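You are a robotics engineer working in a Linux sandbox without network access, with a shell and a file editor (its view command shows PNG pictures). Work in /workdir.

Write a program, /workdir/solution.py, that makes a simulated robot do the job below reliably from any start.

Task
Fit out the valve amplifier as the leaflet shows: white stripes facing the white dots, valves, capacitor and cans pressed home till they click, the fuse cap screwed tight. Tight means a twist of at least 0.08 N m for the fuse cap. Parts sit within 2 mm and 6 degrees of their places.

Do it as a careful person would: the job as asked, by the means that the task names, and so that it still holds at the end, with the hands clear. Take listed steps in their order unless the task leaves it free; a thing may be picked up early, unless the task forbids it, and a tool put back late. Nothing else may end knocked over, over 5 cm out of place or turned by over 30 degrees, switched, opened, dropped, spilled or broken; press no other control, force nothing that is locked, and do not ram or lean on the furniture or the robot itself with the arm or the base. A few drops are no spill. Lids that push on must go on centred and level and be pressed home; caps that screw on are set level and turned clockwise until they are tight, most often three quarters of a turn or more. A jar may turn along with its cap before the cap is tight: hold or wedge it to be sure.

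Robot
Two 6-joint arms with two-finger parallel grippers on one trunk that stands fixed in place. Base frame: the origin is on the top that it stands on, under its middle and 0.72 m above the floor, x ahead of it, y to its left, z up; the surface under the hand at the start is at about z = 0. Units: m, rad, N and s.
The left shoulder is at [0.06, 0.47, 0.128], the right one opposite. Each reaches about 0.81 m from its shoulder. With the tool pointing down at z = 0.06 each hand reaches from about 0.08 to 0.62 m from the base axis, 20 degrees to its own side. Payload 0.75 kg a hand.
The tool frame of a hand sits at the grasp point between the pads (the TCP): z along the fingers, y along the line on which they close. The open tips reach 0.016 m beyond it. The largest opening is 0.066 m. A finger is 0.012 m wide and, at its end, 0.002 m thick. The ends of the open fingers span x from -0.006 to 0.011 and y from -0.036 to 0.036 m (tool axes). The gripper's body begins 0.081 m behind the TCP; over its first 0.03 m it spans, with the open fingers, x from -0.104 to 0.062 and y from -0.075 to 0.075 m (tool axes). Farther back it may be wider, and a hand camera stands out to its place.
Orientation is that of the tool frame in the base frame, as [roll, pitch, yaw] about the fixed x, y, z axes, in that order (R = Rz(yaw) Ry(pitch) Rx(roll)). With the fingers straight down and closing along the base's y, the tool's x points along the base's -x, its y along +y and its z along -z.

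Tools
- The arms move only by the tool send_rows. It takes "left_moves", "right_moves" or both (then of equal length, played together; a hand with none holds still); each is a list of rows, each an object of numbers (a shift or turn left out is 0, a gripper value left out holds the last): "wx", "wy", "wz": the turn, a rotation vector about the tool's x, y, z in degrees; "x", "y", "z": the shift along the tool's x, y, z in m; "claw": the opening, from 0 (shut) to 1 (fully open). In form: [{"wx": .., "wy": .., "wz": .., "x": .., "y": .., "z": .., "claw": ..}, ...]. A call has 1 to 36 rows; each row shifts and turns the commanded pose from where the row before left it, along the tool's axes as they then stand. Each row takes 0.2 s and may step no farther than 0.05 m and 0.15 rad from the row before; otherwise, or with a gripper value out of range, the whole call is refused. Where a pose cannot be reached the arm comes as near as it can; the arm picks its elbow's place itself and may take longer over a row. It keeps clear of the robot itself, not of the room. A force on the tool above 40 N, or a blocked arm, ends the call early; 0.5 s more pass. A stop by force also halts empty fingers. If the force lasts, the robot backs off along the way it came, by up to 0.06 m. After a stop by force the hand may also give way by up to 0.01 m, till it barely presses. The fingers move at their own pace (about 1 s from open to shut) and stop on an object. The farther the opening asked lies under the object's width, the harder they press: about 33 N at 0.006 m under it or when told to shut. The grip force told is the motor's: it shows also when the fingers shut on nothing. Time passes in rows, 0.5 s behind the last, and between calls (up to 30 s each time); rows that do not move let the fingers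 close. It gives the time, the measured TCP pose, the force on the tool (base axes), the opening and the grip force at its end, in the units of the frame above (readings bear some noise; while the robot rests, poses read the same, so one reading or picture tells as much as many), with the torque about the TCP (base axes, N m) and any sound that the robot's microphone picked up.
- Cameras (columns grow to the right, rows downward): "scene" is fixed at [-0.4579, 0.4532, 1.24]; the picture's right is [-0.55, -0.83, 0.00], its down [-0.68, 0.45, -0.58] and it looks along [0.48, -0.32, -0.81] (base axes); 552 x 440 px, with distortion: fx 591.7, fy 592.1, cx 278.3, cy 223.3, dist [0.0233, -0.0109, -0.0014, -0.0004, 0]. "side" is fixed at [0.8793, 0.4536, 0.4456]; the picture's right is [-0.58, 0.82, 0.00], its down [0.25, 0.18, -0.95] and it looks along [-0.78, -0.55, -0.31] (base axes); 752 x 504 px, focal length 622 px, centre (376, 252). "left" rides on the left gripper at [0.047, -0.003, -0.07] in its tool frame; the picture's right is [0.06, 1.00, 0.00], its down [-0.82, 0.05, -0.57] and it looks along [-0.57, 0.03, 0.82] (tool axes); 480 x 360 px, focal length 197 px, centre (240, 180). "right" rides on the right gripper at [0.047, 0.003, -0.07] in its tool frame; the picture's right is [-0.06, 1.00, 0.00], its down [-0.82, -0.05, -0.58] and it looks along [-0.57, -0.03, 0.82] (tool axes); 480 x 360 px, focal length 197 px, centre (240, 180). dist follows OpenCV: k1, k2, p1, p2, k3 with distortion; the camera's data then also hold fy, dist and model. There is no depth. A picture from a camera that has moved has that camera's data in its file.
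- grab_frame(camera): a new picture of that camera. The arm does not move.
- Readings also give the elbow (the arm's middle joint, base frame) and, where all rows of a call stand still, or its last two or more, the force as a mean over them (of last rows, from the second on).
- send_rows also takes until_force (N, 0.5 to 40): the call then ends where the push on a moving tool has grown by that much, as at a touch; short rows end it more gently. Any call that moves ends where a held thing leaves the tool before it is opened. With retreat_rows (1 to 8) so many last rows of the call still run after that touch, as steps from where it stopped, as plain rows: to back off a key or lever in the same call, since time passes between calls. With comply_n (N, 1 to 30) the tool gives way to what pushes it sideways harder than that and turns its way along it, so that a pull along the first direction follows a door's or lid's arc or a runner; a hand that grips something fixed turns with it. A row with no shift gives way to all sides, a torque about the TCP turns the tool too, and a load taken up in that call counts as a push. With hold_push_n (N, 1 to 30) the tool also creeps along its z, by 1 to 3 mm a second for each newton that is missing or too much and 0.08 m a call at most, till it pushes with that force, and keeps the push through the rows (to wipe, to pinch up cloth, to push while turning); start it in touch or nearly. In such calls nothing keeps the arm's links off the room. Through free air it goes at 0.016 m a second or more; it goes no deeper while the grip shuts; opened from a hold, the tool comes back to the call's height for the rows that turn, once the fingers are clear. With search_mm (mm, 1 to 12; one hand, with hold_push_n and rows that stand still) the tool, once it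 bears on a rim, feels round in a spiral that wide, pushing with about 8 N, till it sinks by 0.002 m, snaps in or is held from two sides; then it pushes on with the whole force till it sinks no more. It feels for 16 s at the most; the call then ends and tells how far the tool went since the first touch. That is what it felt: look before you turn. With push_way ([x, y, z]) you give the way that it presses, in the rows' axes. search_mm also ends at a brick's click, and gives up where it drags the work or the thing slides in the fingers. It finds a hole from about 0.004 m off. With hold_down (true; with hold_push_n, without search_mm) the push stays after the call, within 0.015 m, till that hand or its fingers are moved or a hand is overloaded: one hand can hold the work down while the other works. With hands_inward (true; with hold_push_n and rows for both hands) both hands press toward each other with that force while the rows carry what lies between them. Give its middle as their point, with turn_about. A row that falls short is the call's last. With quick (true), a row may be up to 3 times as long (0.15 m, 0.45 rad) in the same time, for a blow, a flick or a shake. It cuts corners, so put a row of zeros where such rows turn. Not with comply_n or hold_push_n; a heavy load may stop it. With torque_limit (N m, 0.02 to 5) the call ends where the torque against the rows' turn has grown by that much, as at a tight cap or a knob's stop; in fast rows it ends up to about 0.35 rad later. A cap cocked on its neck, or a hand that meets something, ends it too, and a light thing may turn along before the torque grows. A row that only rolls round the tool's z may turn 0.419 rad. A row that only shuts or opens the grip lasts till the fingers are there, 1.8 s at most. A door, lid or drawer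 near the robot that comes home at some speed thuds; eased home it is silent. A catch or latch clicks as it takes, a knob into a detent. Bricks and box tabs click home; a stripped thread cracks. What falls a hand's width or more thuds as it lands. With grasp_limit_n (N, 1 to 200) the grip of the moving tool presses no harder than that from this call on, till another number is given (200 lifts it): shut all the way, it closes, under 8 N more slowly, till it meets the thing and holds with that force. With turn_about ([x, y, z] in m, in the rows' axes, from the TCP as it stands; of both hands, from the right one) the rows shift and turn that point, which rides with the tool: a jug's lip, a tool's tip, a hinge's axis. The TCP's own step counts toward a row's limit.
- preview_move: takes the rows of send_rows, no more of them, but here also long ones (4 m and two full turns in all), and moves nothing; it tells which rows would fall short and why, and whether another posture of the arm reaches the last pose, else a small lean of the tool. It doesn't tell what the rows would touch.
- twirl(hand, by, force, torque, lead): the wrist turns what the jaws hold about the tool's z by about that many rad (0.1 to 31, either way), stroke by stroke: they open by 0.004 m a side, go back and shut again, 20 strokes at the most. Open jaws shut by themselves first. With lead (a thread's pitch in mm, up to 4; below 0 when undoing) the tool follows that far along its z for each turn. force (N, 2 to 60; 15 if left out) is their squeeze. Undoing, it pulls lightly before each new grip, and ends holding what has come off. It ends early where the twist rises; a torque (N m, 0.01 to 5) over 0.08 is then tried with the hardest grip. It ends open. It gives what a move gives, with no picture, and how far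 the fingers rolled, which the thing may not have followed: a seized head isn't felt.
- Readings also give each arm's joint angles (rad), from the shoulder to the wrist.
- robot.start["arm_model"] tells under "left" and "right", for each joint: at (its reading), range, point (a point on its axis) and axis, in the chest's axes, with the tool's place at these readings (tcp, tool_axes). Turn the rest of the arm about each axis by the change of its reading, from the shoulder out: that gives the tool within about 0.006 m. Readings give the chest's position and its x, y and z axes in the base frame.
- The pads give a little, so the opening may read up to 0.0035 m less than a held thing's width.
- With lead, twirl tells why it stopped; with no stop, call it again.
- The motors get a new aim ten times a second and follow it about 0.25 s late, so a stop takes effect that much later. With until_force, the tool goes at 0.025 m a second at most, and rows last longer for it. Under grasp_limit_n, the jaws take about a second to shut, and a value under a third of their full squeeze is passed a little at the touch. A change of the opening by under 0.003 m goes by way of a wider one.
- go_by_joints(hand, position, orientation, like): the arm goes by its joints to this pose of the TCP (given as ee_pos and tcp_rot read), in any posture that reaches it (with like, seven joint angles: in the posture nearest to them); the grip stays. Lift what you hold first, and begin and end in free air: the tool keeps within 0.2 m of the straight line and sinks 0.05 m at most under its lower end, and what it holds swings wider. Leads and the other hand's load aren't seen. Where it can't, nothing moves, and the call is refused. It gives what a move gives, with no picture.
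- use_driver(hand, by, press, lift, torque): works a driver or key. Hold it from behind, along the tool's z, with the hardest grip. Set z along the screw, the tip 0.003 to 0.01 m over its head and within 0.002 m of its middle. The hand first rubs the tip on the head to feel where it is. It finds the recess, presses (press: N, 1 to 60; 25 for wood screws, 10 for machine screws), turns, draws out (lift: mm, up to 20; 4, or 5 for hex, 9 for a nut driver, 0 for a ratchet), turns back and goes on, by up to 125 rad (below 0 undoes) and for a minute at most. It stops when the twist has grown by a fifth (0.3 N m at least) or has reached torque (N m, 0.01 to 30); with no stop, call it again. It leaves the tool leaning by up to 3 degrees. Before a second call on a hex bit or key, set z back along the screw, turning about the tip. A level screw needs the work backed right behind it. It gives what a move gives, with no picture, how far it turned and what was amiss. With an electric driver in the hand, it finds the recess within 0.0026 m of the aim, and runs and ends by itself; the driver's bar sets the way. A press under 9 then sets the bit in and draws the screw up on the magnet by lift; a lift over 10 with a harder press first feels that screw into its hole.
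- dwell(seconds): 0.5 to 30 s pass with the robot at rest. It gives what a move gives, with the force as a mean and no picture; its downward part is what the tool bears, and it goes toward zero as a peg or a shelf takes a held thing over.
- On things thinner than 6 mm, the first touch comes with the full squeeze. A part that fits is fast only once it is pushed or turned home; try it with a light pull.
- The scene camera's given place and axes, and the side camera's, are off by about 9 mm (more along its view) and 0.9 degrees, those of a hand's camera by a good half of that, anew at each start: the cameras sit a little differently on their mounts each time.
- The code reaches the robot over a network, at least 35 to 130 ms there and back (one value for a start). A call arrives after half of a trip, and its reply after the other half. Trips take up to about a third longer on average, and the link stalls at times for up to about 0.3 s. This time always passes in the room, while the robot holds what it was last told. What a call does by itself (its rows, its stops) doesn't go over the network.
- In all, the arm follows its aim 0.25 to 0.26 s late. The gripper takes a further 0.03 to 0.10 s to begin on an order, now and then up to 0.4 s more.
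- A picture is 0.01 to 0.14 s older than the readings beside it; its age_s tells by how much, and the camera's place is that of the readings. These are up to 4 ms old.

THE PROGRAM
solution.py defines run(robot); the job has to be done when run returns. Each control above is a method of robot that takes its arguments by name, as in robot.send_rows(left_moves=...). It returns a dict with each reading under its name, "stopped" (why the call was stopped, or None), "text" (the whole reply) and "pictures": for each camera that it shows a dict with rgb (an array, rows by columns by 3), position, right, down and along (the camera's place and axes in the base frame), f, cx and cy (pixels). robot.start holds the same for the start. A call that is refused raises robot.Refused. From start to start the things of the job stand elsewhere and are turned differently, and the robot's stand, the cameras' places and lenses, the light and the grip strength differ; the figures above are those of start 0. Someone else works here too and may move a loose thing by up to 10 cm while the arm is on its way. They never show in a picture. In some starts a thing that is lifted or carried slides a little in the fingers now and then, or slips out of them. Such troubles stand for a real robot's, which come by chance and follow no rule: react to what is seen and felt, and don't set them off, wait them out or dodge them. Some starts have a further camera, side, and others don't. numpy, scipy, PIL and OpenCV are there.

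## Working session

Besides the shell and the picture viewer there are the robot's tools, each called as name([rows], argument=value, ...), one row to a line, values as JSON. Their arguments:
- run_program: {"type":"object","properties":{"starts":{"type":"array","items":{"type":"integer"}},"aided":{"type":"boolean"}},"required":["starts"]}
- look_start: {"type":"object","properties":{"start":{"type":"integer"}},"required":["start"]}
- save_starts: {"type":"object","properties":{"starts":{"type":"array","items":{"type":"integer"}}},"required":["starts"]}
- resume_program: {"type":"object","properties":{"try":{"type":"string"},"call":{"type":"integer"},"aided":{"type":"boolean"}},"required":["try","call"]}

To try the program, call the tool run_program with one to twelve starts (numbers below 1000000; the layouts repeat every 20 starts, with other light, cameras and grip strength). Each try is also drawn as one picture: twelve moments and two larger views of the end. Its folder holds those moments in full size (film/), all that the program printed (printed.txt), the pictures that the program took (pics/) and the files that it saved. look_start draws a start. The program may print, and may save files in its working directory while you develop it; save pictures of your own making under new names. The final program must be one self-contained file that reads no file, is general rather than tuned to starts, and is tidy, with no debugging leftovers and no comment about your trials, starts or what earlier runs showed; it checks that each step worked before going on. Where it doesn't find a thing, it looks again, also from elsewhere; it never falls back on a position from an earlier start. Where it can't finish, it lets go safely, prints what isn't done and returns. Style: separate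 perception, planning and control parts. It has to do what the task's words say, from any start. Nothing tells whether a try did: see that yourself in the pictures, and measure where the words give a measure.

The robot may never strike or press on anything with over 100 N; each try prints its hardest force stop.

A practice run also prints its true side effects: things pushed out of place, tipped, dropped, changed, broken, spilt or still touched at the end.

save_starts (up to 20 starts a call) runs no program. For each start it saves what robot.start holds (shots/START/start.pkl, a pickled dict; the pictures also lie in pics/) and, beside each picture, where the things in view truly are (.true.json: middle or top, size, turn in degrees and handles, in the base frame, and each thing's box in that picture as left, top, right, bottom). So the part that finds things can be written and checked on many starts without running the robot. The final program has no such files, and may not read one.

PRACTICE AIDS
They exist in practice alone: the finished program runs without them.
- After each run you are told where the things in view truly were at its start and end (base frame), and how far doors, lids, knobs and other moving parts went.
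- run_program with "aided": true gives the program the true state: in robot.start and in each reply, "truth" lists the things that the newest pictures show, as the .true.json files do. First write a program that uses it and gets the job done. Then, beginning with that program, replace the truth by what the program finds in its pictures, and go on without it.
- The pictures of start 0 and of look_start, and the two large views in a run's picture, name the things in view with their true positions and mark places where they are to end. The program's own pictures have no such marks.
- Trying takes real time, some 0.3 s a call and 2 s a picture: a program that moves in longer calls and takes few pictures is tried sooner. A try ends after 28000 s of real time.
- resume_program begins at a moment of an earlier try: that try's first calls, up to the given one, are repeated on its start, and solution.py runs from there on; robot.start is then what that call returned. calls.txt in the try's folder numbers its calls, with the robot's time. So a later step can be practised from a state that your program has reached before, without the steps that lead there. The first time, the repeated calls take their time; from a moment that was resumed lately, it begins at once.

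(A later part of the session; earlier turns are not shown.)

```bash
cd /workdir; sed -n 1000,1380p core.py
```

```text
    def travel(self, end, opening=None):
        self.arm.move(*route(self.eye, self.arm.tool, end), end, opening=None if self.load else opening)

    def rest(self):
        """Makes room for the other hand."""
        self.travel(pointing_down(0.25, 0.3 * self.side, 0.21))

    def recover(self):
        """Gets clear after a setback, keeping hold of the load if it is still in the fingers."""
        if self.load:
            self.fumbles += 1
            self.arm.grip(0)
            if self.arm.opening < 2 * MM:
                self.load.lose(*self.eye.ground(self.arm.tool[:3, 3]))
        elif self.arm.shut and self.arm.opening > 2 * MM:
            self.arm.grip(self.arm.opening + 15 * MM)
        if self.arm.tool[2, 3] < 0.19:
            self.arm.rise(shift(z=min(0.07, 0.2 - self.arm.tool[2, 3])) @ self.arm.tool)

    # Looking

    def views(self, x, y, first=0):
        """Looks down on a spot from one pose after another."""
        poses = survey_poses(x, y)
        for where in poses[first % len(poses):] + poses[:first % len(poses)]:
            self.travel(shift(z=30 * MM if self.load else 0) @ where, opening=OPENING)
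            yield self.eye.look()

    def survey(self):
        """Calibrates the camera on the fingers, then finds the chassis and this side's board."""
        shots = []
        for where, opening in zip(survey_poses(0.28, 0.28 * self.side), np.array([66, 30, 48, 22, 57]) * MM):
            self.travel(where, opening)
            self.arm.grip(opening)
            shots.append((self.arm.grab(), self.arm.opening))
            if len(shots) >= 3 and self.eye.calibrate(shots) > 0.55:
                break
        else:
            raise Trouble(f"the {self.arm.name} camera doesn't show the fingers")
        self.find(self.chassis)
        self.find(self.board)
        self.ready = True

    def find(self, fixture):
        """Looks for a fixture unless its place is known: where it was last seen, else on its side."""
        if self.eye.knows(fixture):
            return
        x, y = (0.21, 0.0) if fixture is self.chassis else (0.24, 0.27 * self.side)
        if fixture.pose is not None:
            x, y = fixture.pose[:2, 3]
        if fixture is self.chassis:
            y = y / 2 + 0.06 * self.side
        if not any(self.eye.find(fixture, view) for view in self.views(min(x + 0.05, 0.3), y)):
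            raise Trouble(f"the {fixture.name} can't be found")

    def search(self, part):
        """Looks for a lost part from above, then closely at each likely spot; next time it looks elsewhere."""
        self.find(part.host)
        last, (x, y) = (part.host, part.place), self.eye.where(part)[:2, 3]
        self.searches += 1
        tried = []
        for view in self.views(min(x + 0.03, 0.36), y, self.searches - 1):
            for host, place in self.eye.spot(part, self.follow(last[0], view))[:3]:
                if all(host is not other or norm(place[:2, 3] - at) > 8 * MM for other, at in tried):
                    tried.append((host, place[:2, 3]))
                    part.put(host, place)
                    self.find(host)
                    self.travel(self.over(part, clearing(part.kind) + 25 * MM))
                    if self.eye.check_standing(part, self.follow(host, self.eye.look()), 0.5):
                        return
                    part.lose(*last)
        part.lose(*((self.chassis, shift(z=DECK * MM)) if part.host is part.board else (part.board, part.home)))
        raise Trouble(f"the {part.kind.name} can't be found")

    def follow(self, fixture, view):
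        if not self.eye.follow(fixture, view):
            raise Trouble(f"the {fixture.name} isn't where it was")
        return view

    def look_at(self, part):
        view = self.follow(part.host, self.eye.look())
        if not part.seat and not self.eye.check_standing(part, view):
            part.lose(part.host, part.place)
            raise Trouble(f"the {part.kind.name} isn't where it was")
        return view

    def look_at_load(self, seat):
        part, view = self.load, self.follow(seat.host, self.eye.look())
        self.feel(part)
        if self.eye.check_held(part, view):
            if part.kind.striped:
                self.eye.check_stripe(part, view)
        elif seat.hold:
            raise Trouble(f"the {part.kind.name} doesn't sit in the fingers as it did")

    def feel(self, part, slack=0.5):
        """Checks that the fingers' opening suits the part, which may be too narrow by a share of its width."""
        if not part.kind.width * (1 - slack) - 1.5 * MM < self.arm.opening < part.kind.width + 2 * MM:
            raise Trouble(f"the {part.kind.name} isn't in the fingers")

    # Taking hold

    def over(self, part, height, yaw=0.0):
        """The tool's pose that height above its grasp on a standing part."""
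        return self.eye.where(part) @ shift(z=height) @ turn(z=yaw) @ grasp(part.kind)

    def hover(self, part, yaw=0.0, back=0.0):
        """Goes over a standing part with open fingers and looks at it."""
        self.find(part.host)
        self.travel(self.over(part, clearing(part.kind) + 18 * MM, yaw) @ shift(x=back), part.kind.width + 18 * MM)
        return self.look_at(part)

    def face_stripe(self, valve):
        """Turns a valve's frame to its stripe, looking from the sides as well if need be."""
        for side in 0, -45 * DEG, 45 * DEG:
            self.eye.check_stripe(valve, self.hover(valve, side, back=0 if valve.stripe_seen else 30 * MM))
            if valve.stripe_seen:
                return
        valve.place = valve.place @ turn(z=80 * DEG)  # the stripe is at the back: a side grasp brings it round

    def descend(self, part, yaw=0.0):
        self.arm.settle(self.over(part, clearing(part.kind), yaw), 3 * MM, 12 * MM, 3, stride=0.03)
        self.arm.move(self.over(part, 2 * MM, yaw), stride=0.015)

    def close_on(self, part, yaw=0.0):
        self.look_at(part)
        self.arm.settle(self.over(part, 0, yaw), 1.1 * MM, 2 * MM, 5)
        self.arm.grip(0)
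        self.feel(part, slack=0.1)

    def pick(self, part):
        if part.kind.striped:
            self.face_stripe(part)
        else:
            self.hover(part)
        part.place = part.place @ turn(z=free_yaw(self.eye, part))
        part.stripe_seen = False  # to be read again in the hand, as closing fingers may roll a valve
        self.descend(part)
        self.close_on(part)
        place = inverse(self.arm.tool) @ self.eye.where(part)
        part.put(self.eye, shift(y=-apply(place, (0, 0, part.kind.grip))[1]) @ place)
        self.fumbles = 0
        self.arm.rise(self.arm.tool @ shift(z=-22 * MM))

    def let_go(self, part):
        self.arm.grip(part.kind.width + 15 * MM)
        offset = inverse(self.eye.where(part)) @ self.arm.tool @ inverse(grasp(part.kind))
        self.arm.rise(self.over(part, clearing(part.kind) + 3 * MM, heading(offset)))

    # Fitting

    def seating(self, seat, height):
        """The tool's pose that holds the load that height above a seat."""
        return self.eye.where(seat) @ shift(z=height) @ inverse(self.load.place)

    def offset(self, seat):
        """The load's pose in the frame of a seat."""
        return inverse(self.eye.where(seat)) @ self.eye.where(self.load)

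    def carry(self, seat):
        """Brings the load over a seat, looking before it comes down; to the back row it goes from the front."""
        self.find(seat.host)
        front = 70 * MM if seat.hold and seat.place[1, 3] > 0 else 0
        end = shift(*self.eye.where(seat)[:3, 1] * -front) @ self.seating(seat, seat.gates[0] + 22 * MM)
        self.arm.move(*route(self.eye, self.arm.tool, end))
        self.look_at_load(seat)
        if front:
            self.travel(self.seating(seat, seat.gates[0] + 22 * MM))

    def insert(self, seat):
        """Threads the load through the seat's gates and pushes it home."""
        part, clicks = self.load, seat.hold == "click"
        stops = [*seat.gates[:-1] - 3 * MM, -3 * MM if clicks else 2 * MM]
        for gate, stop in zip(seat.gates, stops):
            self.arm.settle(self.seating(seat, gate + 10 * MM), 2 * MM, 4 * MM, 3)
            self.look_at_load(seat)
            if seat.hold and part.kind.striped and not part.stripe_seen:
                raise Trouble(f"the stripe of the {seat.label} can't be seen")
            self.arm.feed(self.seating(seat, stop), gate - stop)
        if not clicks:
            self.arm.press(seat.push)
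        if seat.gates[-1] > 5 * MM and self.offset(seat)[2, 3] > 4 * MM:
            self.arm.seek(seat.push)
        self.look_at_load(seat)
        if self.offset(seat)[2, 3] > (4 if seat.hold else 8) * MM:
            raise Trouble(f"the {seat.label} doesn't go in")
        if clicks:
            self.confirm_click(seat)

    def confirm_click(self, seat):
        if "snap" not in self.arm.sounds:
            self.arm.press(seat.push + 6)
            self.look_at_load(seat)
        offset = self.offset(seat)
        if "snap" not in self.arm.sounds or "pop" in self.arm.sounds:
            raise Trouble(f"the {seat.label} didn't click home cleanly")
        if norm(offset[:2, 2]) > 4 * DEG:
            raise Trouble(f"the {seat.label} sits askew")
        if seat.kind.striped and abs(heading(offset)) > 4 * DEG:
            raise Trouble(f"the stripe of the {seat.label} is off its dot")

    def screw(self, cap):
        """Turns the gripped cap clockwise, stroke by stroke, till two strokes in a row find it tight."""
        yaw = lambda: heading(inverse(self.eye.where(cap)) @ self.arm.tool @ inverse(grasp(CAP)))
        tight = False
        for _ in range(14):
            angle, step, limit = (50 * DEG, 0.1, 0.14) if tight else (yaw() + self.STROKE, 0.2, 0.12)
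            self.arm.roll(angle, step, torque_limit=limit, hold_push_n=3)
            stopped = "torque" in (self.arm.stopped or "")
            self.feel(cap, slack=0.1)
            if tight and stopped:
                return
            tight = stopped
            self.arm.grip(CAP.width + 12 * MM)
            self.arm.roll(yaw() - self.STROKE, 0.4)
            self.close_on(cap, self.STROKE)
        raise Trouble("the fuse cap doesn't get tight")

    def deliver(self, seat):
        """Puts the load into a seat, makes it fast there and lets go."""
        part = self.load
        self.carry(seat)
        self.insert(seat)
        offset = self.offset(seat)
        stray = (0, 0) if seat.hold else offset[:2, 3]
        part.put(seat.host, seat.place @ flat(*stray, heading(offset)))
        if seat.hold in ("click", "thread"):
            part.seat = seat
            if seat.hold == "thread":
                self.screw(part)
            part.fast = True
        self.let_go(part)
        if seat.hold == "bore":
            self.look_at(part)
            part.seat, part.fast = seat, True

    def refasten(self, part):
        """Takes hold of a part in its seat and presses it home or screws it tight."""
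        yaw = self.STROKE if part.seat.hold == "thread" else 0.0
        self.hover(part, yaw)
        self.descend(part, yaw)
        self.close_on(part, yaw)
        if part.seat.hold == "thread":
            self.screw(part)
        else:
            self.arm.press(part.seat.push + 2)
        part.fast = True
        self.let_go(part)


# ---------------------------------------------------------------------------
# The job: the leaflet's steps in their order, taken up again after each setback.
# ---------------------------------------------------------------------------

class Job:
    """Fits out the amplifier."""

    EASY_STRETCH, FULL_STRETCH = 0.96, 0.985
    PATIENCE = 8  # setbacks in a row

    def __init__(self, robot):
        self.chassis = Fixture("chassis", chassis_shape(), DECK)
        boards = {"left": Fixture("large board", large_board_shape(), BOARD, LARGE_BOARD_KIT),
                  "right": Fixture("small board", small_board_shape(), BOARD, SMALL_BOARD_KIT)}
        self.parts = [part for board in boards.values() for part in board.parts]
        self.seats = leaflet(self.chassis)
        self.hands = [Hand(robot, name, self.chassis, boards) for name in ("right", "left")]
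        self.active = self.hands[1]

    def undone(self):
        return [seat for seat in self.seats if not any(part.seat is seat and part.fast for part in self.parts)]

    def part_for(self, seat):
        """The part that is in the seat already, else the spare one that has come farthest."""
        parts = [part for part in self.parts if part.kind is seat.kind and part.seat in (seat, None)]
        return max(parts, key=lambda part: (part.seat is seat, part is self.active.load, part.host is self.chassis))

    def stretch(self, hand, thing):
        return hand.arm.workspace.stretch(hand.eye.where(thing) @ shift(z=clearing(thing.kind)) @ grasp(thing.kind))

    def hands_for(self, thing, limit):
        """The hands that reach a part or a seat, the nearer one first; at least one."""
        nearer, other = sorted(self.hands, key=lambda hand: self.stretch(hand, thing))
        return [nearer, other] if self.stretch(other, thing) < limit else [nearer]

    def waiting_place(self, taker):
        """A free spot for the active hand's load, within easy reach of the hand that is to take it on."""
        eye, load = self.active.eye, self.active.load

        def free(spot):
            at = eye.where(spot)[:2, 3]
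            return norm(at) > 0.11 and all(
                norm(eye.where(part)[:2, 3] - at) > part.kind.radius + load.kind.radius + 15 * MM
                for part in self.parts if part is not load and not part.lost)

        return min(waiting_places(load, self.chassis),
                   key=lambda spot: (not free(spot), max(self.stretch(self.active, spot), self.stretch(taker, spot), 0.93)))

    def use(self, hand):
        if hand is not self.active:
            self.active.rest()
        self.active = hand
        return hand

    def advance(self, seat):
        """Takes the next action on the way to filling a seat."""
        for hand in self.hands:
            if not hand.ready:
                return self.use(hand).survey()
        hand, part, fitters = self.active, self.part_for(seat), self.hands_for(seat, self.EASY_STRETCH)
        if hand.load is part and hand not in fitters:
            hand.deliver(self.waiting_place(fitters[0]))
        elif hand.load is part and hand.fumbles < 2:
            hand.deliver(seat)
        elif hand.load:
            hand.deliver(self.waiting_place(hand))
        elif part.seat:
            self.use(fitters[0]).refasten(part)
        elif part.lost:
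            self.use(self.hands_for(part, 0)[0]).search(part)
        else:
            takers = self.hands_for(part, self.FULL_STRETCH)
            self.use(next((hand for hand in takers if hand in fitters), takers[0])).pick(part)

    def heed_sounds(self, seat):
        """A pop tells that something came loose: the topmost part at that seat has to be pressed again."""
        if any("pop" in hand.arm.sounds for hand in self.hands):
            stack = [part for part in self.parts if part.seat and norm((part.place - seat.place)[:2, 3]) < 10 * MM]
            if stack:
                max(stack, key=lambda part: self.seats.index(part.seat)).fast = False
        for hand in self.hands:
            hand.arm.sounds.clear()

    def work(self):
        setbacks, fewest, shaken = 0, len(self.seats), False
        for _ in range(200):
            undone = self.undone()
            if len(undone) < fewest:
                setbacks, fewest = 0, len(undone)
            if not undone or setbacks >= self.PATIENCE:
                return
            try:
                if shaken:
                    self.active.recover()
                else:
                    self.advance(undone[0])
                shaken = False
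            except Trouble as trouble:
                print(f"Setback: {trouble}.")
                setbacks, shaken = setbacks + 1, True
            self.heed_sounds(undone[0])

    def withdraw(self):
        """Stands down whatever is still held and takes the hand clear."""
        hand = self.active
        for _ in range(3):
            try:
                hand.recover()
                if hand.load:
                    hand.deliver(self.waiting_place(hand))
                return hand.rest()
            except Trouble as trouble:
                print(f"Setback: {trouble}.")
        with contextlib.suppress(Trouble):
            if hand.load:
                hand.arm.press(4)
                hand.arm.grip(hand.arm.opening + 15 * MM)
                hand.arm.rise(shift(z=0.08) @ hand.arm.tool)


def run(robot):
    job = Job(robot)
    job.work()
    job.withdraw()
    undone = [seat.label for seat in job.undone()]
    print("Not fitted: " + ", ".join(undone) + "." if undone else "The amplifier is fitted out.")
```

```bash
cd /workdir; cat inj2.py; echo ------; cat instr.py; echo -----; cat tail.py; echo ----; cat inj1.py; ls runs/021_start9001; wc runs/021_start9001/log.txt
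```

```text
plain_run=run
def run(robot):
    instrument(robot)
    try:
        job=Job(robot); job.PATIENCE=3
        seats={s.label:s for s in job.seats}; done=set()
        def once(k):
            if k in done: return False
            done.add(k); log('INJECT',k); return True
        ca=Hand.carry
        def carry(s,seat):
            if once(seat.kind.name):
                if seat.kind in(CAPACITOR,CAN): s.arm.move(shift(-0.004,0.005,0.02)@s.arm.tool)
                s.arm.send([{'claw':(seat.kind.width+10*MM)/OPENING}]); s.arm.move(shift(z=0.06)@s.arm.tool); s.arm.grip(0)
                raise Trouble('slipped')
            return ca(s,seat)
        Hand.carry=carry
        for n in 'rectifier','capacitor','fuse','fuse cap','left preamp valve','left can':
            job.seats=[seats[n]]; job.work(); print(n,'undone' if job.undone() else 'ok')
            if job.active.load: job.withdraw()
        job.withdraw()
    finally:
        robot.grab_frame(camera='scene'); dump(robot)
------
LOG=[]; STATE={'t':0,'things':[]}; OUT=[]
def log(*a): OUT.append(' '.join(str(x) for x in a))
def note_truth(truth):
    known=STATE['things']
    for name in set(t['name'] for t in truth):
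        new=[t for t in truth if t['name']==name]; old=[t for t in known if t['name']==name]
        if STATE.get('first',True): known+=new; continue
        pairs=sorted([(np.linalg.norm(np.array(a['centre'])-b['centre']),i,j) for i,a in enumerate(new) for j,b in enumerate(old)])
        ui,uj=set(),set()
        for d,i,j in pairs:
            if i in ui or j in uj: continue
            ui.add(i); uj.add(j); a,b=new[i],old[j]
            if d>0.0025 or abs(a['tilt']-b['tilt'])>1 or abs(wrap((a['yaw']-b['yaw'])*DEG))>2.5*DEG:
                log('        T',name,a['centre'],'yaw',a['yaw'],'tilt',a['tilt'],'(%.0f mm)'%(d*1e3)); b.update(a)
        known+=[a for i,a in enumerate(new) if i not in ui]
    STATE['first']=False
def instrument(robot):
    if robot.start.get('truth'): note_truth(robot.start['truth'])
    def wrap_(cls,name,after):
        f=getattr(cls,name)
        def g(self,*a,**k):
            out=f(self,*a,**k); after(self,out,*a,**k); return out
        setattr(cls,name,g)
    def before(cls,name,fn):
        if not hasattr(cls,name): return
        f=getattr(cls,name)
        def g(self,*a,**k):
            fn(self,*a,**k); return f(self,*a,**k)
        setattr(cls,name,g)
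    def read(self,out,reply):
        self.reply=reply; STATE['t']=reply['clock']; STATE['n']=STATE.get('n',0)+1
        if reply['stopped'] or reply.get('heard'): log('   ! t%.0f'%reply['clock'],self.name,(reply['stopped'] or '').replace('; the commanded pose is now the measured one','')[:150],'heard:',reply.get('heard'),'F',reply[self.name+'_wrist_force'],'Tz',reply[self.name+'_torque'][2],'w %.1f'%(self.opening*1e3),'p',reply[self.name+'_ee_pos'])
    wrap_(Arm,'_read',read)
    grab=robot.grab_frame
    def grab2(camera):
        r=grab(camera=camera)
        if r.get('truth'): note_truth(r['truth'])
        STATE['truth']=r.get('truth'); return r
    robot.grab_frame=grab2
    def grabbed(self,out): STATE['d']=out; STATE['k']=len(LOG); LOG.append(dict(h=self.name,d=dict(out,rgb=cv2.imencode('.png',out['rgb'])[1]),r={k:v for k,v in self.reply.items() if k not in('pictures','text')},mount=[h.eye.mount for h in STATE['hands'] if h.arm is self][0],tool=self.tool,tag=STATE.get('tag'),kind=None,truth=STATE['truth']))
    wrap_(Arm,'grab',grabbed)
    wrap_(Eye,'calibrate',lambda s,o,*a: log('calib %.2f'%o,show(inverse(s.given_mount)@s.mount)))
    def ff(s,f,F,v,g,c):
        log('  [%d] t%.0f %s %.2f/%d %s'%(STATE['k'],STATE['t'],F.name,f.support,f.count,show(inverse(g)@f.pose)))
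        if f.support>LOG[-1].get('support',0): LOG[-1].update(track=f.pose,F=F.name,parts=[(p.kind.name,p.place) for p in F.parts],support=f.support)
    wrap_(Eye,'_fit_fixture',ff)
    def fp(s,f,p,v,g,c):
        log('      %s %s %.2f/%d %s'%(p.kind.name,'held' if p.host is s else 'stands',f.support,f.count,show(inverse(g)@f.pose))); LOG[-1].update(kind=p.kind.name,part=f.pose,held=p.host is s,psupport=f.support)
    wrap_(Eye,'_fit_part',fp)
    fs=globals()['find_stripe']
    def fs2(*a):
        o=fs(*a); log('      stripe %.1f (%.2f)'%(o[0]/DEG,o[1])); return o
    globals()['find_stripe']=fs2
    for n in ('pick','carry','insert','screw','let_go','search','refasten','recover'):
        before(Hand,n,lambda s,p=None,*a,n=n,**k: (STATE.update(tag=n),log('== t%.0f'%STATE['t'],s.arm.name,n,getattr(p,'label',None) or p and p.kind.name),STATE.update(seat=p) if n=='carry' else 0))
    def sk(tag):
        def f(s,*a):
            for hand in STATE['hands']:
                if s in (hand.arm,hand) and hand.load: log('      foot',tag,'t%.0f'%STATE['t'],show(hand.offset(STATE['seat'])))
        return f
    before(Arm,'seek',sk('>seek')); wrap_(Arm,'seek',sk('seek>')); before(Arm,'press',sk('>press')); wrap_(Arm,'press',sk('press>'))
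    wrap_(Hand,'insert',sk('end'))
    before(Arm,'feed',lambda s,*a: (STATE.update(feed=1),sk('>feed')(s))); wrap_(Arm,'feed',lambda s,o,*a: (STATE.update(feed=0),sk('feed>')(s)))
    def stepped(s,o,*a,**k):
        if STATE.get('feed'):
            hand=[h for h in STATE['hands'] if h.arm is s][0]
            if hand.load: log('         step',np.round(to_twist(hand.offset(STATE['seat']))[:3]*1e3,1),'F',s.reply[s.name+'_wrist_force'])
    wrap_(Arm,'move',stepped)
    wrap_(Eye,'_track',lambda s,o,F,v,f: LOG[-1].update(track=F.pose,tool=v.tool))
    wrap_(Job,'__init__',lambda s,o,*a: STATE.update(hands=s.hands,job=s))
    init=Trouble.__init__
    def ti(self,*a): init(self,*a); log('TROUBLE t%.0f'%STATE['t'],a[0])
    Trouble.__init__=ti
def dump(robot):
    pickle.dump((robot.start,LOG),open('log.pkl','wb')); open('log.txt','w').write('\n'.join(OUT)+'\n')
-----
plain_run=run
def run(robot):
    instrument(robot)
    try: plain_run(robot)
    finally:
        robot.grab_frame(camera='scene'); dump(robot)
----
plain_run=run
def run(robot):
    instrument(robot)
    try:
        job=Job(robot)
        job.seats=[s for s in job.seats if s.label in('capacitor','left preamp valve','left can')]
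        for s in job.seats: s.place=s.place@turn(z=45*DEG)
        done=set()
        def once(k):
            if k in done: return False
            done.add(k); log('INJECT',k); return True
        ap,ca=Hand.approach,Hand.carry
        def approach(s,p,*a):
            if p.kind is CAPACITOR and once('board'):
                t=s.eye.tracks[p.host]; t.pose=t.pose@flat(-0.05,0.04,12*DEG); p.host.pose=t.pose
            if p.kind is CAN and once('can'): p.place=p.place@shift(0.05,-0.06)
            return ap(s,p,*a)
        def carry(s,seat):
            if seat.kind is PREAMP and once('chassis'):
                t=s.eye.tracks[seat.host]; t.pose=t.pose@flat(0.06,0.03,-10*DEG); seat.host.pose=t.pose
            if seat.kind in (CAN,CAPACITOR) and once('slide '+seat.kind.name):
                c=shift(z=11*MM); s.load.place=c@shift(x=3*MM,z=4*MM)@turn(y=7*DEG)@inverse(c)@s.load.place
            return ca(s,seat)
        Hand.approach,Hand.carry=approach,carry
        job.work(); job.withdraw(); print([s.label for s in job.undone()])
    finally:
        robot.grab_frame(camera='scene'); dump(robot)
calls.txt
film
film.png
log.pkl
log.txt
pics
printed.txt
solution.py
  434  4925 26304 runs/021_start9001/log.txt
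```

```bash
cd /workdir; cat runs/021_start9001/printed.txt | head -60; cat sm.py; cat chk.py
```

```text
Setback: slipped.
rectifier ok
Setback: slipped.
capacitor ok
Setback: slipped.
Setback: the fuse isn't in the fingers.
Setback: the fuse isn't in the fingers.
fuse undone
Setback: slipped.
fuse cap ok
Setback: slipped.
Setback: the preamp valve isn't where it was.
Setback: the preamp valve isn't where it was.
left preamp valve undone
Setback: slipped.
left can ok
# summary of a run's log: worst supports, big corrections, troubles
import re,sys
for run in sys.argv[1:]:
    L=open(f'runs/{run}/log.txt').read().split('\n'); print('#####',run); head=None; shown=None
    for i,l in enumerate(L):
        if l.startswith('=='): head=l
        flag=l.startswith('TROUBLE') or ('!' in l[:5] and 'heard: snap ' not in l and 'torque grew' not in l)
        m=re.search(r'([\d.]+)/(\d+) mm \[(.*?)\] deg \[(.*?)\]',l)
        if m and head:
            s=float(m[1]); d=[abs(float(x)) for x in m[3].split()]; r=[abs(float(x)) for x in m[4].split()]
            if 'held' in l: flag=s<0.55 or max(d[0],d[2])>2.8 or d[1]>3.5 or max(r)>3.5
            elif 'stands' in l: flag=s<0.48 or max(d)>2 and "let_go" not in head
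            else: flag=s<0.52 or max(d)>25 or max(r)>3
        m=re.search(r'stripe (\S+) \((\S+)\)',l)
        if m and head and 'pick' not in head: flag=abs(float(m[1]))>4 and float(m[2])>0.12
        m=re.search(r'  T (.*) \[.*tilt (\d+) \((\d+) mm',l)
        if m: flag=int(m[2])>4 or (('board' in m[1] or 'chassis' in m[1] or 'leaflet' in m[1]) and int(m[3])>4) or (head is None or 'pick' in head) and int(m[3])>4
        if flag:
            if shown!=head: print(head); shown=head
            print(l[:190])
# final truth of aided runs: offsets of all parts from their seats
import sys,glob
from lv import *
S={'rectifier':[(*OCTAL_SOCKETS[0],106)],'output':[(*a,103) for a in OCTAL_SOCKETS[1:]],'capacitor':[(*RING,85)],'ceramic':[(*FUSE_HOLDER,72)],'fuse cap':[(*FUSE_HOLDER,80)],'preamp':[(*a,86) for a in NOVAL_SOCKETS],'screening':[(*a,88) for a in NOVAL_SOCKETS]}
for pat in sys.argv[1:]:
  for f in sorted(glob.glob(f'runs/{pat}*/log.pkl')):
    start,LOG=pickle.load(open(f,'rb')); last={}
    for e in LOG:
        T=e['truth'] or []; c=[t for t in T if 'chassis' in t['name']]
        if not c: continue
        C=truth_pose(T,'chassis')
        for t in T:
            for n,seats in S.items():
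                if n in t['name']:
                    p=apply(inverse(C),t['centre'])*1e3
                    for i,s in enumerate(seats):
                        if norm(p-s)<8: last[n,i]=(p-s,t['tilt'],wrap((t['yaw']-c[0]['yaw'])*DEG)/DEG)
    print(f.split('/')[1],len(last),'; '.join('%s%d %s tilt %d yaw %d'%(n,i,np.round(d),t,y) for (n,i),(d,t,y) in last.items() if abs(d).max()>1.4 or t>1 or (abs(y)>2 and n in('rectifier','output','preamp'))))
```

```bash
cd /workdir; grep -v "step\b" runs/021_start9001/log.txt | sed -n '150,400p' | cut -c1-170
```

```text
      fuse stands 0.82/17 mm [-1.4 -1.9 -0. ] deg [ 0. -0.  0.]
      fuse stands 0.53/40 mm [-4.6 -0.9  0. ] deg [-0. -0.  0.]
      fuse stands 0.60/26 mm [ 8.  -1.3  0. ] deg [-0.  0.  0.]
      fuse stands 0.69/20 mm [ 6.6 12.8  0. ] deg [-0.  0.  0.]
      fuse stands 0.67/8 mm [-3.8  7.6  0. ] deg [-0. -0.  0.]
      fuse stands 0.75/8 mm [-1.   5.6  0. ] deg [-0.  0.  0.]
      fuse stands 0.00/0 mm [ 0.  0. -0.] deg [-0. -0.  0.]
      fuse stands 0.32/2 mm [1.3 1.5 0. ] deg [-0.  0.  0.]
      fuse stands 0.00/0 mm [ 0.  0. -0.] deg [-0.  0.  0.]
      fuse stands 0.22/40 mm [-6.5 -5.8  0. ] deg [ 0. -0.  0.]
      fuse stands 0.65/33 mm [-4.3 16.2  0. ] deg [-0. -0.  0.]
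      fuse stands 0.66/27 mm [-2.1  6.4  0. ] deg [-0. -0.  0.]
  [31] t257 large board 0.73/279 mm [ 1.1 -1.5  1. ] deg [ 0.1 -0.2 -0.6]
      fuse stands 0.65/31 mm [0.4 2.1 0. ] deg [-0.  0.  0.]
== t257 left pick fuse
  [32] t261 large board 0.71/277 mm [ 0.1 -0.1  0.2] deg [-0.  -0.1 -0.1]
      fuse stands 0.58/31 mm [-0.1 -0.4 -0. ] deg [ 0.  0. -0.]
  [33] t264 large board 0.66/196 mm [-0.1 -0.3  0.2] deg [-0.1 -0.1 -0.1]
      fuse stands 0.46/31 mm [0.4 1.4 0. ] deg [-0.  0.  0.]
TROUBLE t270 the fuse isn't in the fingers
== t270 left recover None
== t272 left pick fuse
  [34] t274 large board 0.74/279 mm [-0.1  0.3  0. ] deg [-0.   0.1  0.2]
      fuse stands 0.61/31 mm [-0.2  0.4 -0. ] deg [-0.  0.  0.]
  [35] t278 large board 0.67/191 mm [ 0.1 -0.2  0.2] deg [-0.1 -0.1 -0.2]
      fuse stands 0.46/31 mm [-0.6 -2.4 -0. ] deg [ 0. -0.  0.]
TROUBLE t282 the fuse isn't in the fingers
== t282 left pick fuse cap
  [36] t286 large board 0.77/364 mm [-0.1  1.7  0.1] deg [0.2 0.  0.1]
      fuse cap stands 0.82/51 mm [-0.   0.2  0. ] deg [0. 0. 0.]
  [37] t289 large board 0.75/316 mm [ 0.5 -0.7 -0.1] deg [-0.1 -0.1 -0.2]
      fuse cap stands 0.79/52 mm [-0.  0.  0.] deg [ 0. -0. -0.]
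INJECT fuse cap
TROUBLE t298 slipped
== t298 left recover None
== t302 left search fuse cap
        T fuse cap [0.188, 0.335, 0.022] yaw -93.0 tilt 0 (3 mm)
  [38] t305 large board 0.79/510 mm [-3.2  1.4 -1.6] deg [0.  0.6 0.7]
      fuse cap stands 0.87/51 mm [-1.1 -1.7  0. ] deg [ 0. -0. -0.]
      fuse cap stands 0.00/0 mm [ 0.  0. -0.] deg [-0.  0.  0.]
      fuse cap stands 0.00/0 mm [ 0.  0. -0.] deg [-0.  0.  0.]
      fuse cap stands 0.00/0 mm [ 0.  0. -0.] deg [-0.  0.  0.]
      fuse cap stands 0.70/26 mm [-0.7 -2.7 -0. ] deg [ 0. -0.  0.]
      fuse cap stands 0.36/47 mm [ 1.6 -0.7 -0. ] deg [0. 0. 0.]
      fuse cap stands 0.39/46 mm [-2.  -0.7 -0. ] deg [-0. -0.  0.]
      fuse cap stands 0.59/11 mm [ 0.1 -0.1 -0. ] deg [ 0. -0.  0.]
      fuse cap stands 0.43/33 mm [-4.   1.9 -0. ] deg [ 0. -0.  0.]
      fuse cap stands 0.40/21 mm [ 0.7  0.8 -0. ] deg [0. 0. 0.]
      fuse cap stands 0.28/43 mm [ 8.6 12.2  0. ] deg [-0.  0.  0.]
      fuse cap stands 0.71/6 mm [ 0.8 13.1  0. ] deg [-0.  0.  0.]
      fuse cap stands 0.00/0 mm [ 0.  0. -0.] deg [-0.  0.  0.]
      fuse cap stands 0.87/51 mm [1.3 5.7 0. ] deg [-0. -0.  0.]
      fuse cap stands 0.72/13 mm [3.5 3.4 0. ] deg [-0.  0.  0.]
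      fuse cap stands 0.25/37 mm [0.1 0.2 0. ] deg [ 0. -0.  0.]
      fuse cap stands 0.33/48 mm [ 2.5 18.3  0. ] deg [-0. -0.  0.]
      fuse cap stands 0.21/45 mm [11.8 22.   0. ] deg [-0.  0. -0.]
      fuse cap stands 0.67/51 mm [18.7 22.2  0. ] deg [-0.  0.  0.]
      fuse cap stands 0.23/39 mm [ 1.8  4.  -0. ] deg [0. 0. 0.]
  [39] t314 large board 0.70/481 mm [ 1.5 -0.4  1.6] deg [ 0.2 -0.6 -0.5]
      fuse cap stands 0.77/51 mm [-0.5 -0.   0. ] deg [0. 0. 0.]
== t314 left pick fuse cap
  [40] t318 large board 0.76/375 mm [-0.  -0.4  0. ] deg [-0.1 -0.   0. ]
      fuse cap stands 0.80/52 mm [-0.1 -0.  -0. ] deg [ 0.  0. -0.]
  [41] t321 large board 0.73/315 mm [ 0.4 -0.6  0. ] deg [-0.1 -0.  -0.2]
      fuse cap stands 0.79/52 mm [-0.  0.  0.] deg [ 0. -0.  0.]
== t327 left carry fuse cap
        T fuse cap [0.139, 0.127, 0.138] yaw -82.0 tilt 0 (243 mm)
  [42] t330 chassis 0.72/534 mm [0.8 1.4 1.7] deg [ 0.2 -0.3  0.1]
      fuse cap held 0.81/31 mm [-0.1 -0.1  0.5] deg [ 0.3  0.1 -0. ]
== t330 left insert fuse cap
        T fuse cap [0.136, 0.124, 0.113] yaw -81.0 tilt 1 (25 mm)
  [43] t335 chassis 0.67/346 mm [-0.4 -0.3 -0.1] deg [ 0.1  0.2 -0.3]
      fuse cap held 0.97/31 mm [-0.  -0.1  0. ] deg [-0.2  0.2 -0. ]
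      foot >feed t335 mm [ 0.7 -1.  29.8] deg [-0.6  0.2  0.8]
      foot feed> t343 mm [ 0.3  0.3 14.3] deg [ 0.1 -0.3 -0.1]
        T fuse cap [0.137, 0.124, 0.097] yaw -82.0 tilt 0 (16 mm)
  [44] t343 chassis 0.65/263 mm [-0.2 -0.6 -0.4] deg [-0.3  0.  -0.1]
      fuse cap held 0.97/30 mm [ 0.   0.  -0.1] deg [-0.  0. -0.]
      foot >feed t343 mm [ 0.5  0.5 14.4] deg [ 0.3 -0.3 -0. ]
      foot feed> t348 mm [-0.4 -0.1  2. ] deg [-0.1 -0.2 -0. ]
      foot >press t348 mm [-0.4 -0.1  2. ] deg [-0.1 -0.2 -0. ]
      foot press> t352 mm [ 0.  -0.5  0.6] deg [-0.1 -0.3 -0. ]
        T fuse cap [0.137, 0.125, 0.083] yaw -82.0 tilt 0 (14 mm)
  [45] t352 chassis 0.60/170 mm [ 0.1 -0.4 -0.2] deg [-0.1 -0.1 -0.1]
      fuse cap held 0.93/31 mm [-0.   0.3 -0.3] deg [0.7 0.1 0. ]
      foot end t352 mm [ 0.1 -0.1  0.6] deg [ 0.7 -0.1  0.1]
== t352 left screw fuse cap
        T fuse cap [0.137, 0.125, 0.083] yaw -156.0 tilt 0 (0 mm)
  [46] t360 chassis 0.71/196 mm [0.4 1.  0.7] deg [0.1 0.  0.4]
        T fuse cap [0.137, 0.125, 0.083] yaw 55.0 tilt 0 (0 mm)
  [47] t372 chassis 0.65/215 mm [ 0.1  0.1 -0.1] deg [-0. -0.  0.]
        T fuse cap [0.137, 0.125, 0.082] yaw -92.0 tilt 0 (1 mm)
  [48] t388 chassis 0.69/206 mm [-0.  -0.3 -0.3] deg [-0.1 -0.   0. ]
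        T fuse cap [0.137, 0.125, 0.082] yaw 119.0 tilt 0 (0 mm)
  [49] t403 chassis 0.68/201 mm [-0.   0.2 -0.6] deg [ 0.2  0.1 -0. ]
        T fuse cap [0.137, 0.125, 0.081] yaw -31.0 tilt 0 (1 mm)
  [50] t414 chassis 0.67/201 mm [ 0.2  0.1 -0.1] deg [ 0.3 -0.1 -0.1]
        T fuse cap [0.137, 0.125, 0.081] yaw 180.0 tilt 0 (0 mm)
  [51] t424 chassis 0.66/200 mm [0.2 0.6 0.1] deg [ 0.2 -0.   0.1]
        T fuse cap [0.137, 0.125, 0.081] yaw 32.0 tilt 0 (0 mm)
  [52] t435 chassis 0.66/206 mm [-0.2  0.  -0.2] deg [ 0.2  0.  -0.1]
   ! t442 left stopped in row 12 (left hand): the torque grew by the amount asked heard: None F [-0.8, 1.3, 2.2] Tz -0.13 w 23.5 p [0.1371, 0.1256, 0.0955]
        T fuse cap [0.137, 0.125, 0.08] yaw -79.0 tilt 0 (1 mm)
  [53] t445 chassis 0.68/194 mm [0.1 0.4 0.2] deg [ 0.2 -0.1  0.1]
   ! t450 left stopped in row 3 (left hand): the torque grew by the amount asked heard: None F [-0.5, -2.3, 2.6] Tz -0.15 w 23.6 p [0.1383, 0.1225, 0.0955]
== t450 left let_go fuse cap
== t456 right pick preamp valve
  [54] t459 small board 0.82/527 mm [ 2.4 -4.6  0.1] deg [-0.5  0.8 -0.5]
      preamp valve stands 0.77/57 mm [0.  0.2 0. ] deg [-0.  0. -0.]
  [55] t463 small board 0.81/426 mm [0.6 0.1 0.2] deg [ 0.  -0.1 -0.1]
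      preamp valve stands 0.85/57 mm [-0.  0.  0.] deg [-0. -0.  0.]
INJECT preamp valve
TROUBLE t473 slipped
== t473 right recover None
== t477 right search preamp valve
        T preamp valve [0.202, -0.214, 0.024] yaw 47.0 tilt 105 (30 mm)
  [56] t479 small board 0.82/673 mm [1.3 2.6 0.3] deg [ 0.2 -0.6  0.7]
      preamp valve stands 0.76/27 mm [0.5 0.4 0. ] deg [-0.  0.  0.]
      preamp valve stands 0.92/23 mm [-1.2 -1.4 -0. ] deg [ 0. -0.  0.]
      preamp valve stands 0.69/59 mm [ 0.7 -1.2  0. ] deg [ 0. -0. -0.]
      preamp valve stands 0.55/57 mm [ 1.4 -1.5 -0. ] deg [-0.  0.  0.]
      preamp valve stands 0.54/46 mm [-0.9 -0.2  0. ] deg [ 0. -0.  0.]
      preamp valve stands 0.88/1 mm [-0.6 -2.2 -0. ] deg [ 0. -0.  0.]
      preamp valve stands 0.93/1 mm [ 0.2 -0.7 -0. ] deg [0. 0. 0.]
      preamp valve stands 0.37/58 mm [-15.   -0.7   0. ] deg [ 0. -0. -0.]
      preamp valve stands 0.74/4 mm [ 0.2  0.6 -0. ] deg [-0.  0.  0.]
      preamp valve stands 0.58/58 mm [ 3.4 18.6  0. ] deg [-0.  0.  0.]
      preamp valve stands 0.64/50 mm [-0.6  4.4  0. ] deg [-0. -0.  0.]
      preamp valve stands 0.56/57 mm [ 0.4  0.5 -0. ] deg [-0.  0.  0.]
      preamp valve stands 0.75/51 mm [-0.8 13.3  0. ] deg [-0. -0.  0.]
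      preamp valve stands 0.34/55 mm [-5.8 -1.9 -0. ] deg [ 0. -0.  0.]
      preamp valve stands 0.66/59 mm [ 0.8 -3.6  0. ] deg [ 0. -0.  0.]
      preamp valve stands 0.20/58 mm [12.4 -2.3  0. ] deg [0. 0. 0.]
      preamp valve stands 0.46/43 mm [-0.1 -2.6 -0. ] deg [0. 0. 0.]
      preamp valve stands 0.52/46 mm [ 6.3 -2.8  0. ] deg [0. 0. 0.]
      preamp valve stands 0.44/58 mm [ 1.   0.5 -0. ] deg [-0.  0.  0.]
      preamp valve stands 0.43/58 mm [-16.6   9.    0. ] deg [-0. -0.  0.]
  [57] t488 small board 0.79/637 mm [-0.  -2.  -0.7] deg [-0.3  0.7 -0.4]
      preamp valve stands 0.38/57 mm [-1.1 -3.1 -0. ] deg [ 0. -0. -0.]
        T amplifier leaflet [0.506, -0.419, 0.133] yaw -87.0 tilt 0 (7 mm)
  [58] t492 small board 0.67/92 mm [-15.4   6.   -5.1] deg [0.9 0.7 0.1]
      preamp valve stands 0.61/57 mm [-0.  -0.   0.1] deg [-0. -0. -0.]
== t492 right pick preamp valve
        T amplifier leaflet [0.517, -0.415, 0.133] yaw -89.0 tilt 0 (12 mm)
  [59] t496 small board 0.34/68 mm [-1.  -0.9  0.1] deg [-0.1  0.1 -0. ]
      preamp valve stands 0.41/56 mm [-7.1 -1.4 -0.2] deg [ 0. -0.  0.]
TROUBLE t496 the preamp valve isn't where it was
== t496 right recover None
== t499 right search preamp valve
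  [60] t502 small board 0.79/585 mm [13.8  3.7 -0.9] deg [-0.1 -1.5  0.6]
      preamp valve stands 0.83/28 mm [ 2.9  0.3 -0. ] deg [-0.  0.  0.]
      preamp valve stands 0.72/28 mm [ 1.5  1.1 -0. ] deg [-0.  0. -0.]
      preamp valve stands 0.57/58 mm [-0.6  1.2 -0. ] deg [-0. -0.  0.]
      preamp valve stands 0.63/54 mm [-2.1 -1.1  0. ] deg [ 0. -0.  0.]
      preamp valve stands 0.57/57 mm [2.5 3.3 0. ] deg [0. 0. 0.]
      preamp valve stands 0.75/37 mm [-16.9  -4.6   0. ] deg [ 0. -0.  0.]
      preamp valve stands 0.59/57 mm [-0.5  0.7  0. ] deg [-0.  0.  0.]
      preamp valve stands 0.73/58 mm [-0.3  8.5  0. ] deg [-0. -0.  0.]
      preamp valve stands 0.54/58 mm [1.5 1.5 0. ] deg [-0. -0.  0.]
      preamp valve stands 0.45/58 mm [-2.5  2.4  0. ] deg [-0.  0.  0.]
      preamp valve stands 0.45/57 mm [14.5 19.5  0. ] deg [-0.  0.  0.]
      preamp valve stands 0.54/46 mm [-4.2 -1.   0. ] deg [ 0. -0. -0.]
      preamp valve stands 0.47/57 mm [-2.4 11.6  0. ] deg [-0. -0.  0.]
      preamp valve stands 0.72/39 mm [-21.7  -4.5   0. ] deg [ 0. -0.  0.]
      preamp valve stands 0.56/57 mm [-2.7 21.7  0. ] deg [-0.  0.  0.]
      preamp valve stands 0.47/52 mm [-5.2 -9.9  0. ] deg [ 0. -0.  0.]
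      preamp valve stands 0.60/54 mm [-9.4 -5.9  0. ] deg [ 0. -0.  0.]
      preamp valve stands 0.33/58 mm [ 0.5 11.1  0. ] deg [-0.  0.  0.]
      preamp valve stands 0.35/58 mm [-3.1  5.5  0. ] deg [-0. -0.  0.]
      preamp valve stands 0.30/58 mm [10.8  0.4  0. ] deg [-0.  0.  0.]
        T amplifier leaflet [0.607, -0.418, 0.143] yaw -89.0 tilt 11 (91 mm)
  [61] t513 small board 0.52/57 mm [ 3.2 12.1  3.1] deg [0.7 0.5 0. ]
      preamp valve stands 0.57/57 mm [ 3.7 11.9  4.3] deg [-0.  0. -0.]
== t513 right pick preamp valve
        T amplifier leaflet [0.628, -0.415, 0.14] yaw -93.0 tilt 11 (21 mm)
  [62] t516 small board 0.38/57 mm [ 9.8 22.8 -2.5] deg [1.4 0.8 0. ]
      preamp valve stands 0.37/57 mm [-12.7  24.7   3.8] deg [-0. -0. -0.]
TROUBLE t516 the preamp valve isn't where it was
== t516 right pick can
        T amplifier leaflet [0.601, -0.415, 0.133] yaw -93.0 tilt 0 (28 mm)
  [63] t521 small board 0.84/529 mm [ 4.3 -6.2  1.4] deg [-0.6  0.9 -0.6]
      can stands 0.77/90 mm [ 0.  -0.1  0. ] deg [-0. -0.  0.]
  [64] t525 small board 0.80/484 mm [0.4 0.3 0.1] deg [-0.  -0.1 -0.1]
      can stands 0.74/90 mm [-0.  0. -0.] deg [ 0. -0.  0.]
INJECT can
TROUBLE t536 slipped
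== t536 right recover None
== t539 right search can
        T screening can [0.188, -0.305, 0.041] yaw -93.0 tilt 0 (5 mm)
  [65] t542 small board 0.82/579 mm [ 2.8 -2.2  1.3] deg [ 0.1 -0.8  0.4]
      can stands 0.95/33 mm [-2.1 -2.1 -0. ] deg [-0. -0. -0.]
      can stands 0.93/92 mm [-0.4 -0.8  0. ] deg [0. 0. 0.]
      can stands 0.89/43 mm [ 0.2 -0.8  0. ] deg [-0.  0.  0.]
      can stands 0.45/48 mm [ 0.2  0.9 -0. ] deg [-0.  0.  0.]
      can stands 0.32/84 mm [-3.5 -1.1  0. ] deg [-0.  0. -0.]
      can stands 0.27/84 mm [-18.7   1.    0. ] deg [-0. -0. -0.]
      can stands 0.46/90 mm [3.7 3.8 0. ] deg [ 0.  0. -0.]
      can stands 0.36/92 mm [-0.7 -4.2 -0. ] deg [ 0. -0.  0.]
      can stands 1.00/1 mm [0.2 0.2 0. ] deg [-0.  0. -0.]
      can stands 0.48/24 mm [ -5.9 -14.9  -0. ] deg [ 0. -0. -0.]
      can stands 0.95/46 mm [10.2 22.5  0. ] deg [-0.  0.  0.]
      can stands 0.92/92 mm [12.1 -0.8  0. ] deg [ 0.  0. -0.]
      can stands 0.90/47 mm [10.1  9.1  0. ] deg [-0.  0. -0.]
      can stands 0.45/48 mm [ 4.6 -4.9  0. ] deg [0. 0. 0.]
      can stands 0.47/48 mm [6.9 7.1 0. ] deg [-0.  0. -0.]
      can stands 1.00/1 mm [-0. -0. -0.] deg [ 0. -0. -0.]
      can stands 0.32/84 mm [-0.7  0.9 -0. ] deg [-0.  0. -0.]
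      can stands 0.28/84 mm [-0.8  2.3  0. ] deg [-0. -0. -0.]
      can stands 0.41/83 mm [-4.1  6.6 -0. ] deg [ 0. -0.  0.]
      can stands 0.96/41 mm [5.3 7.7 0. ] deg [-0.  0. -0.]
  [66] t553 small board 0.83/652 mm [-1.2  1.5 -0.6] deg [-0.1  0.9 -0.3]
      can stands 0.77/90 mm [ 0.1 -0.1  0. ] deg [-0. -0. -0.]
== t553 right pick can
  [67] t556 small board 0.84/567 mm [0.5 0.5 0.1] deg [-0.  -0.  -0.1]
      can stands 0.78/90 mm [ 0.1 -0.   0. ] deg [-0. -0. -0.]
  [68] t560 small board 0.81/497 mm [-0.4  0.  -0. ] deg [-0.1 -0.  -0.1]
      can stands 0.76/90 mm [-0.  0. -0.] deg [ 0. -0.  0.]
== t566 right carry left can
        T screening can [0.16, 0.003, 0.168] yaw -82.0 tilt 1 (334 mm)
  [69] t569 chassis 0.74/611 mm [ 3.6 -6.6 -0.5] deg [-1.5  0.1  0. ]
      can held 0.81/72 mm [ 0.3  0.2 -0.1] deg [-0.2 -0.3  0. ]
== t569 right insert left can
        T screening can [0.158, 0.0, 0.155] yaw -81.0 tilt 1 (13 mm)
  [70] t574 chassis 0.72/584 mm [ 0.3 -0.2  0. ] deg [-0.1 -0.1 -0. ]
      can held 0.73/72 mm [ 0. -0. -0.] deg [ 0.  -0.1 -0. ]
      foot >feed t574 mm [ 0.2  0.5 67.3] deg [0.2 0.3 0. ]
      foot feed> t585 mm [-0.1 -0.5 50.9] deg [-0. -0. -0.]
        T screening can [0.157, 0.0, 0.111] yaw -81.0 tilt 1 (44 mm)
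  [71] t586 chassis 0.67/511 mm [-0.  -0.   0.5] deg [ 0.5 -0.1 -0.2]
      can held 0.75/72 mm [-0.1 -0.1  0.1] deg [-0.   0.1  0. ]
      foot >feed t586 mm [-0.5  0.3 22.9] deg [-0.4  0.5  0.1]
   ! t597 right  heard: snap F [1.9, 3.7, 1.2] Tz 0.03 w 30.0 p [0.1556, 0.0018, 0.1158]
      foot feed> t597 mm [-0.5 -0.6  0.2] deg [-0.   0.4  0. ]
        T screening can [0.156, 0.0, 0.088] yaw -81.0 tilt 0 (23 mm)
  [72] t597 chassis 0.69/464 mm [-0.1 -0.   0.1] deg [ 0.2 -0.1 -0.1]
      can held 0.77/72 mm [0.  0.2 0.1] deg [ 0.1 -0.  -0. ]
      foot end t597 mm [-0.2 -0.3  0.3] deg [-0.1  0.4  0.1]
== t597 right let_go can
== t602 right recover None
```

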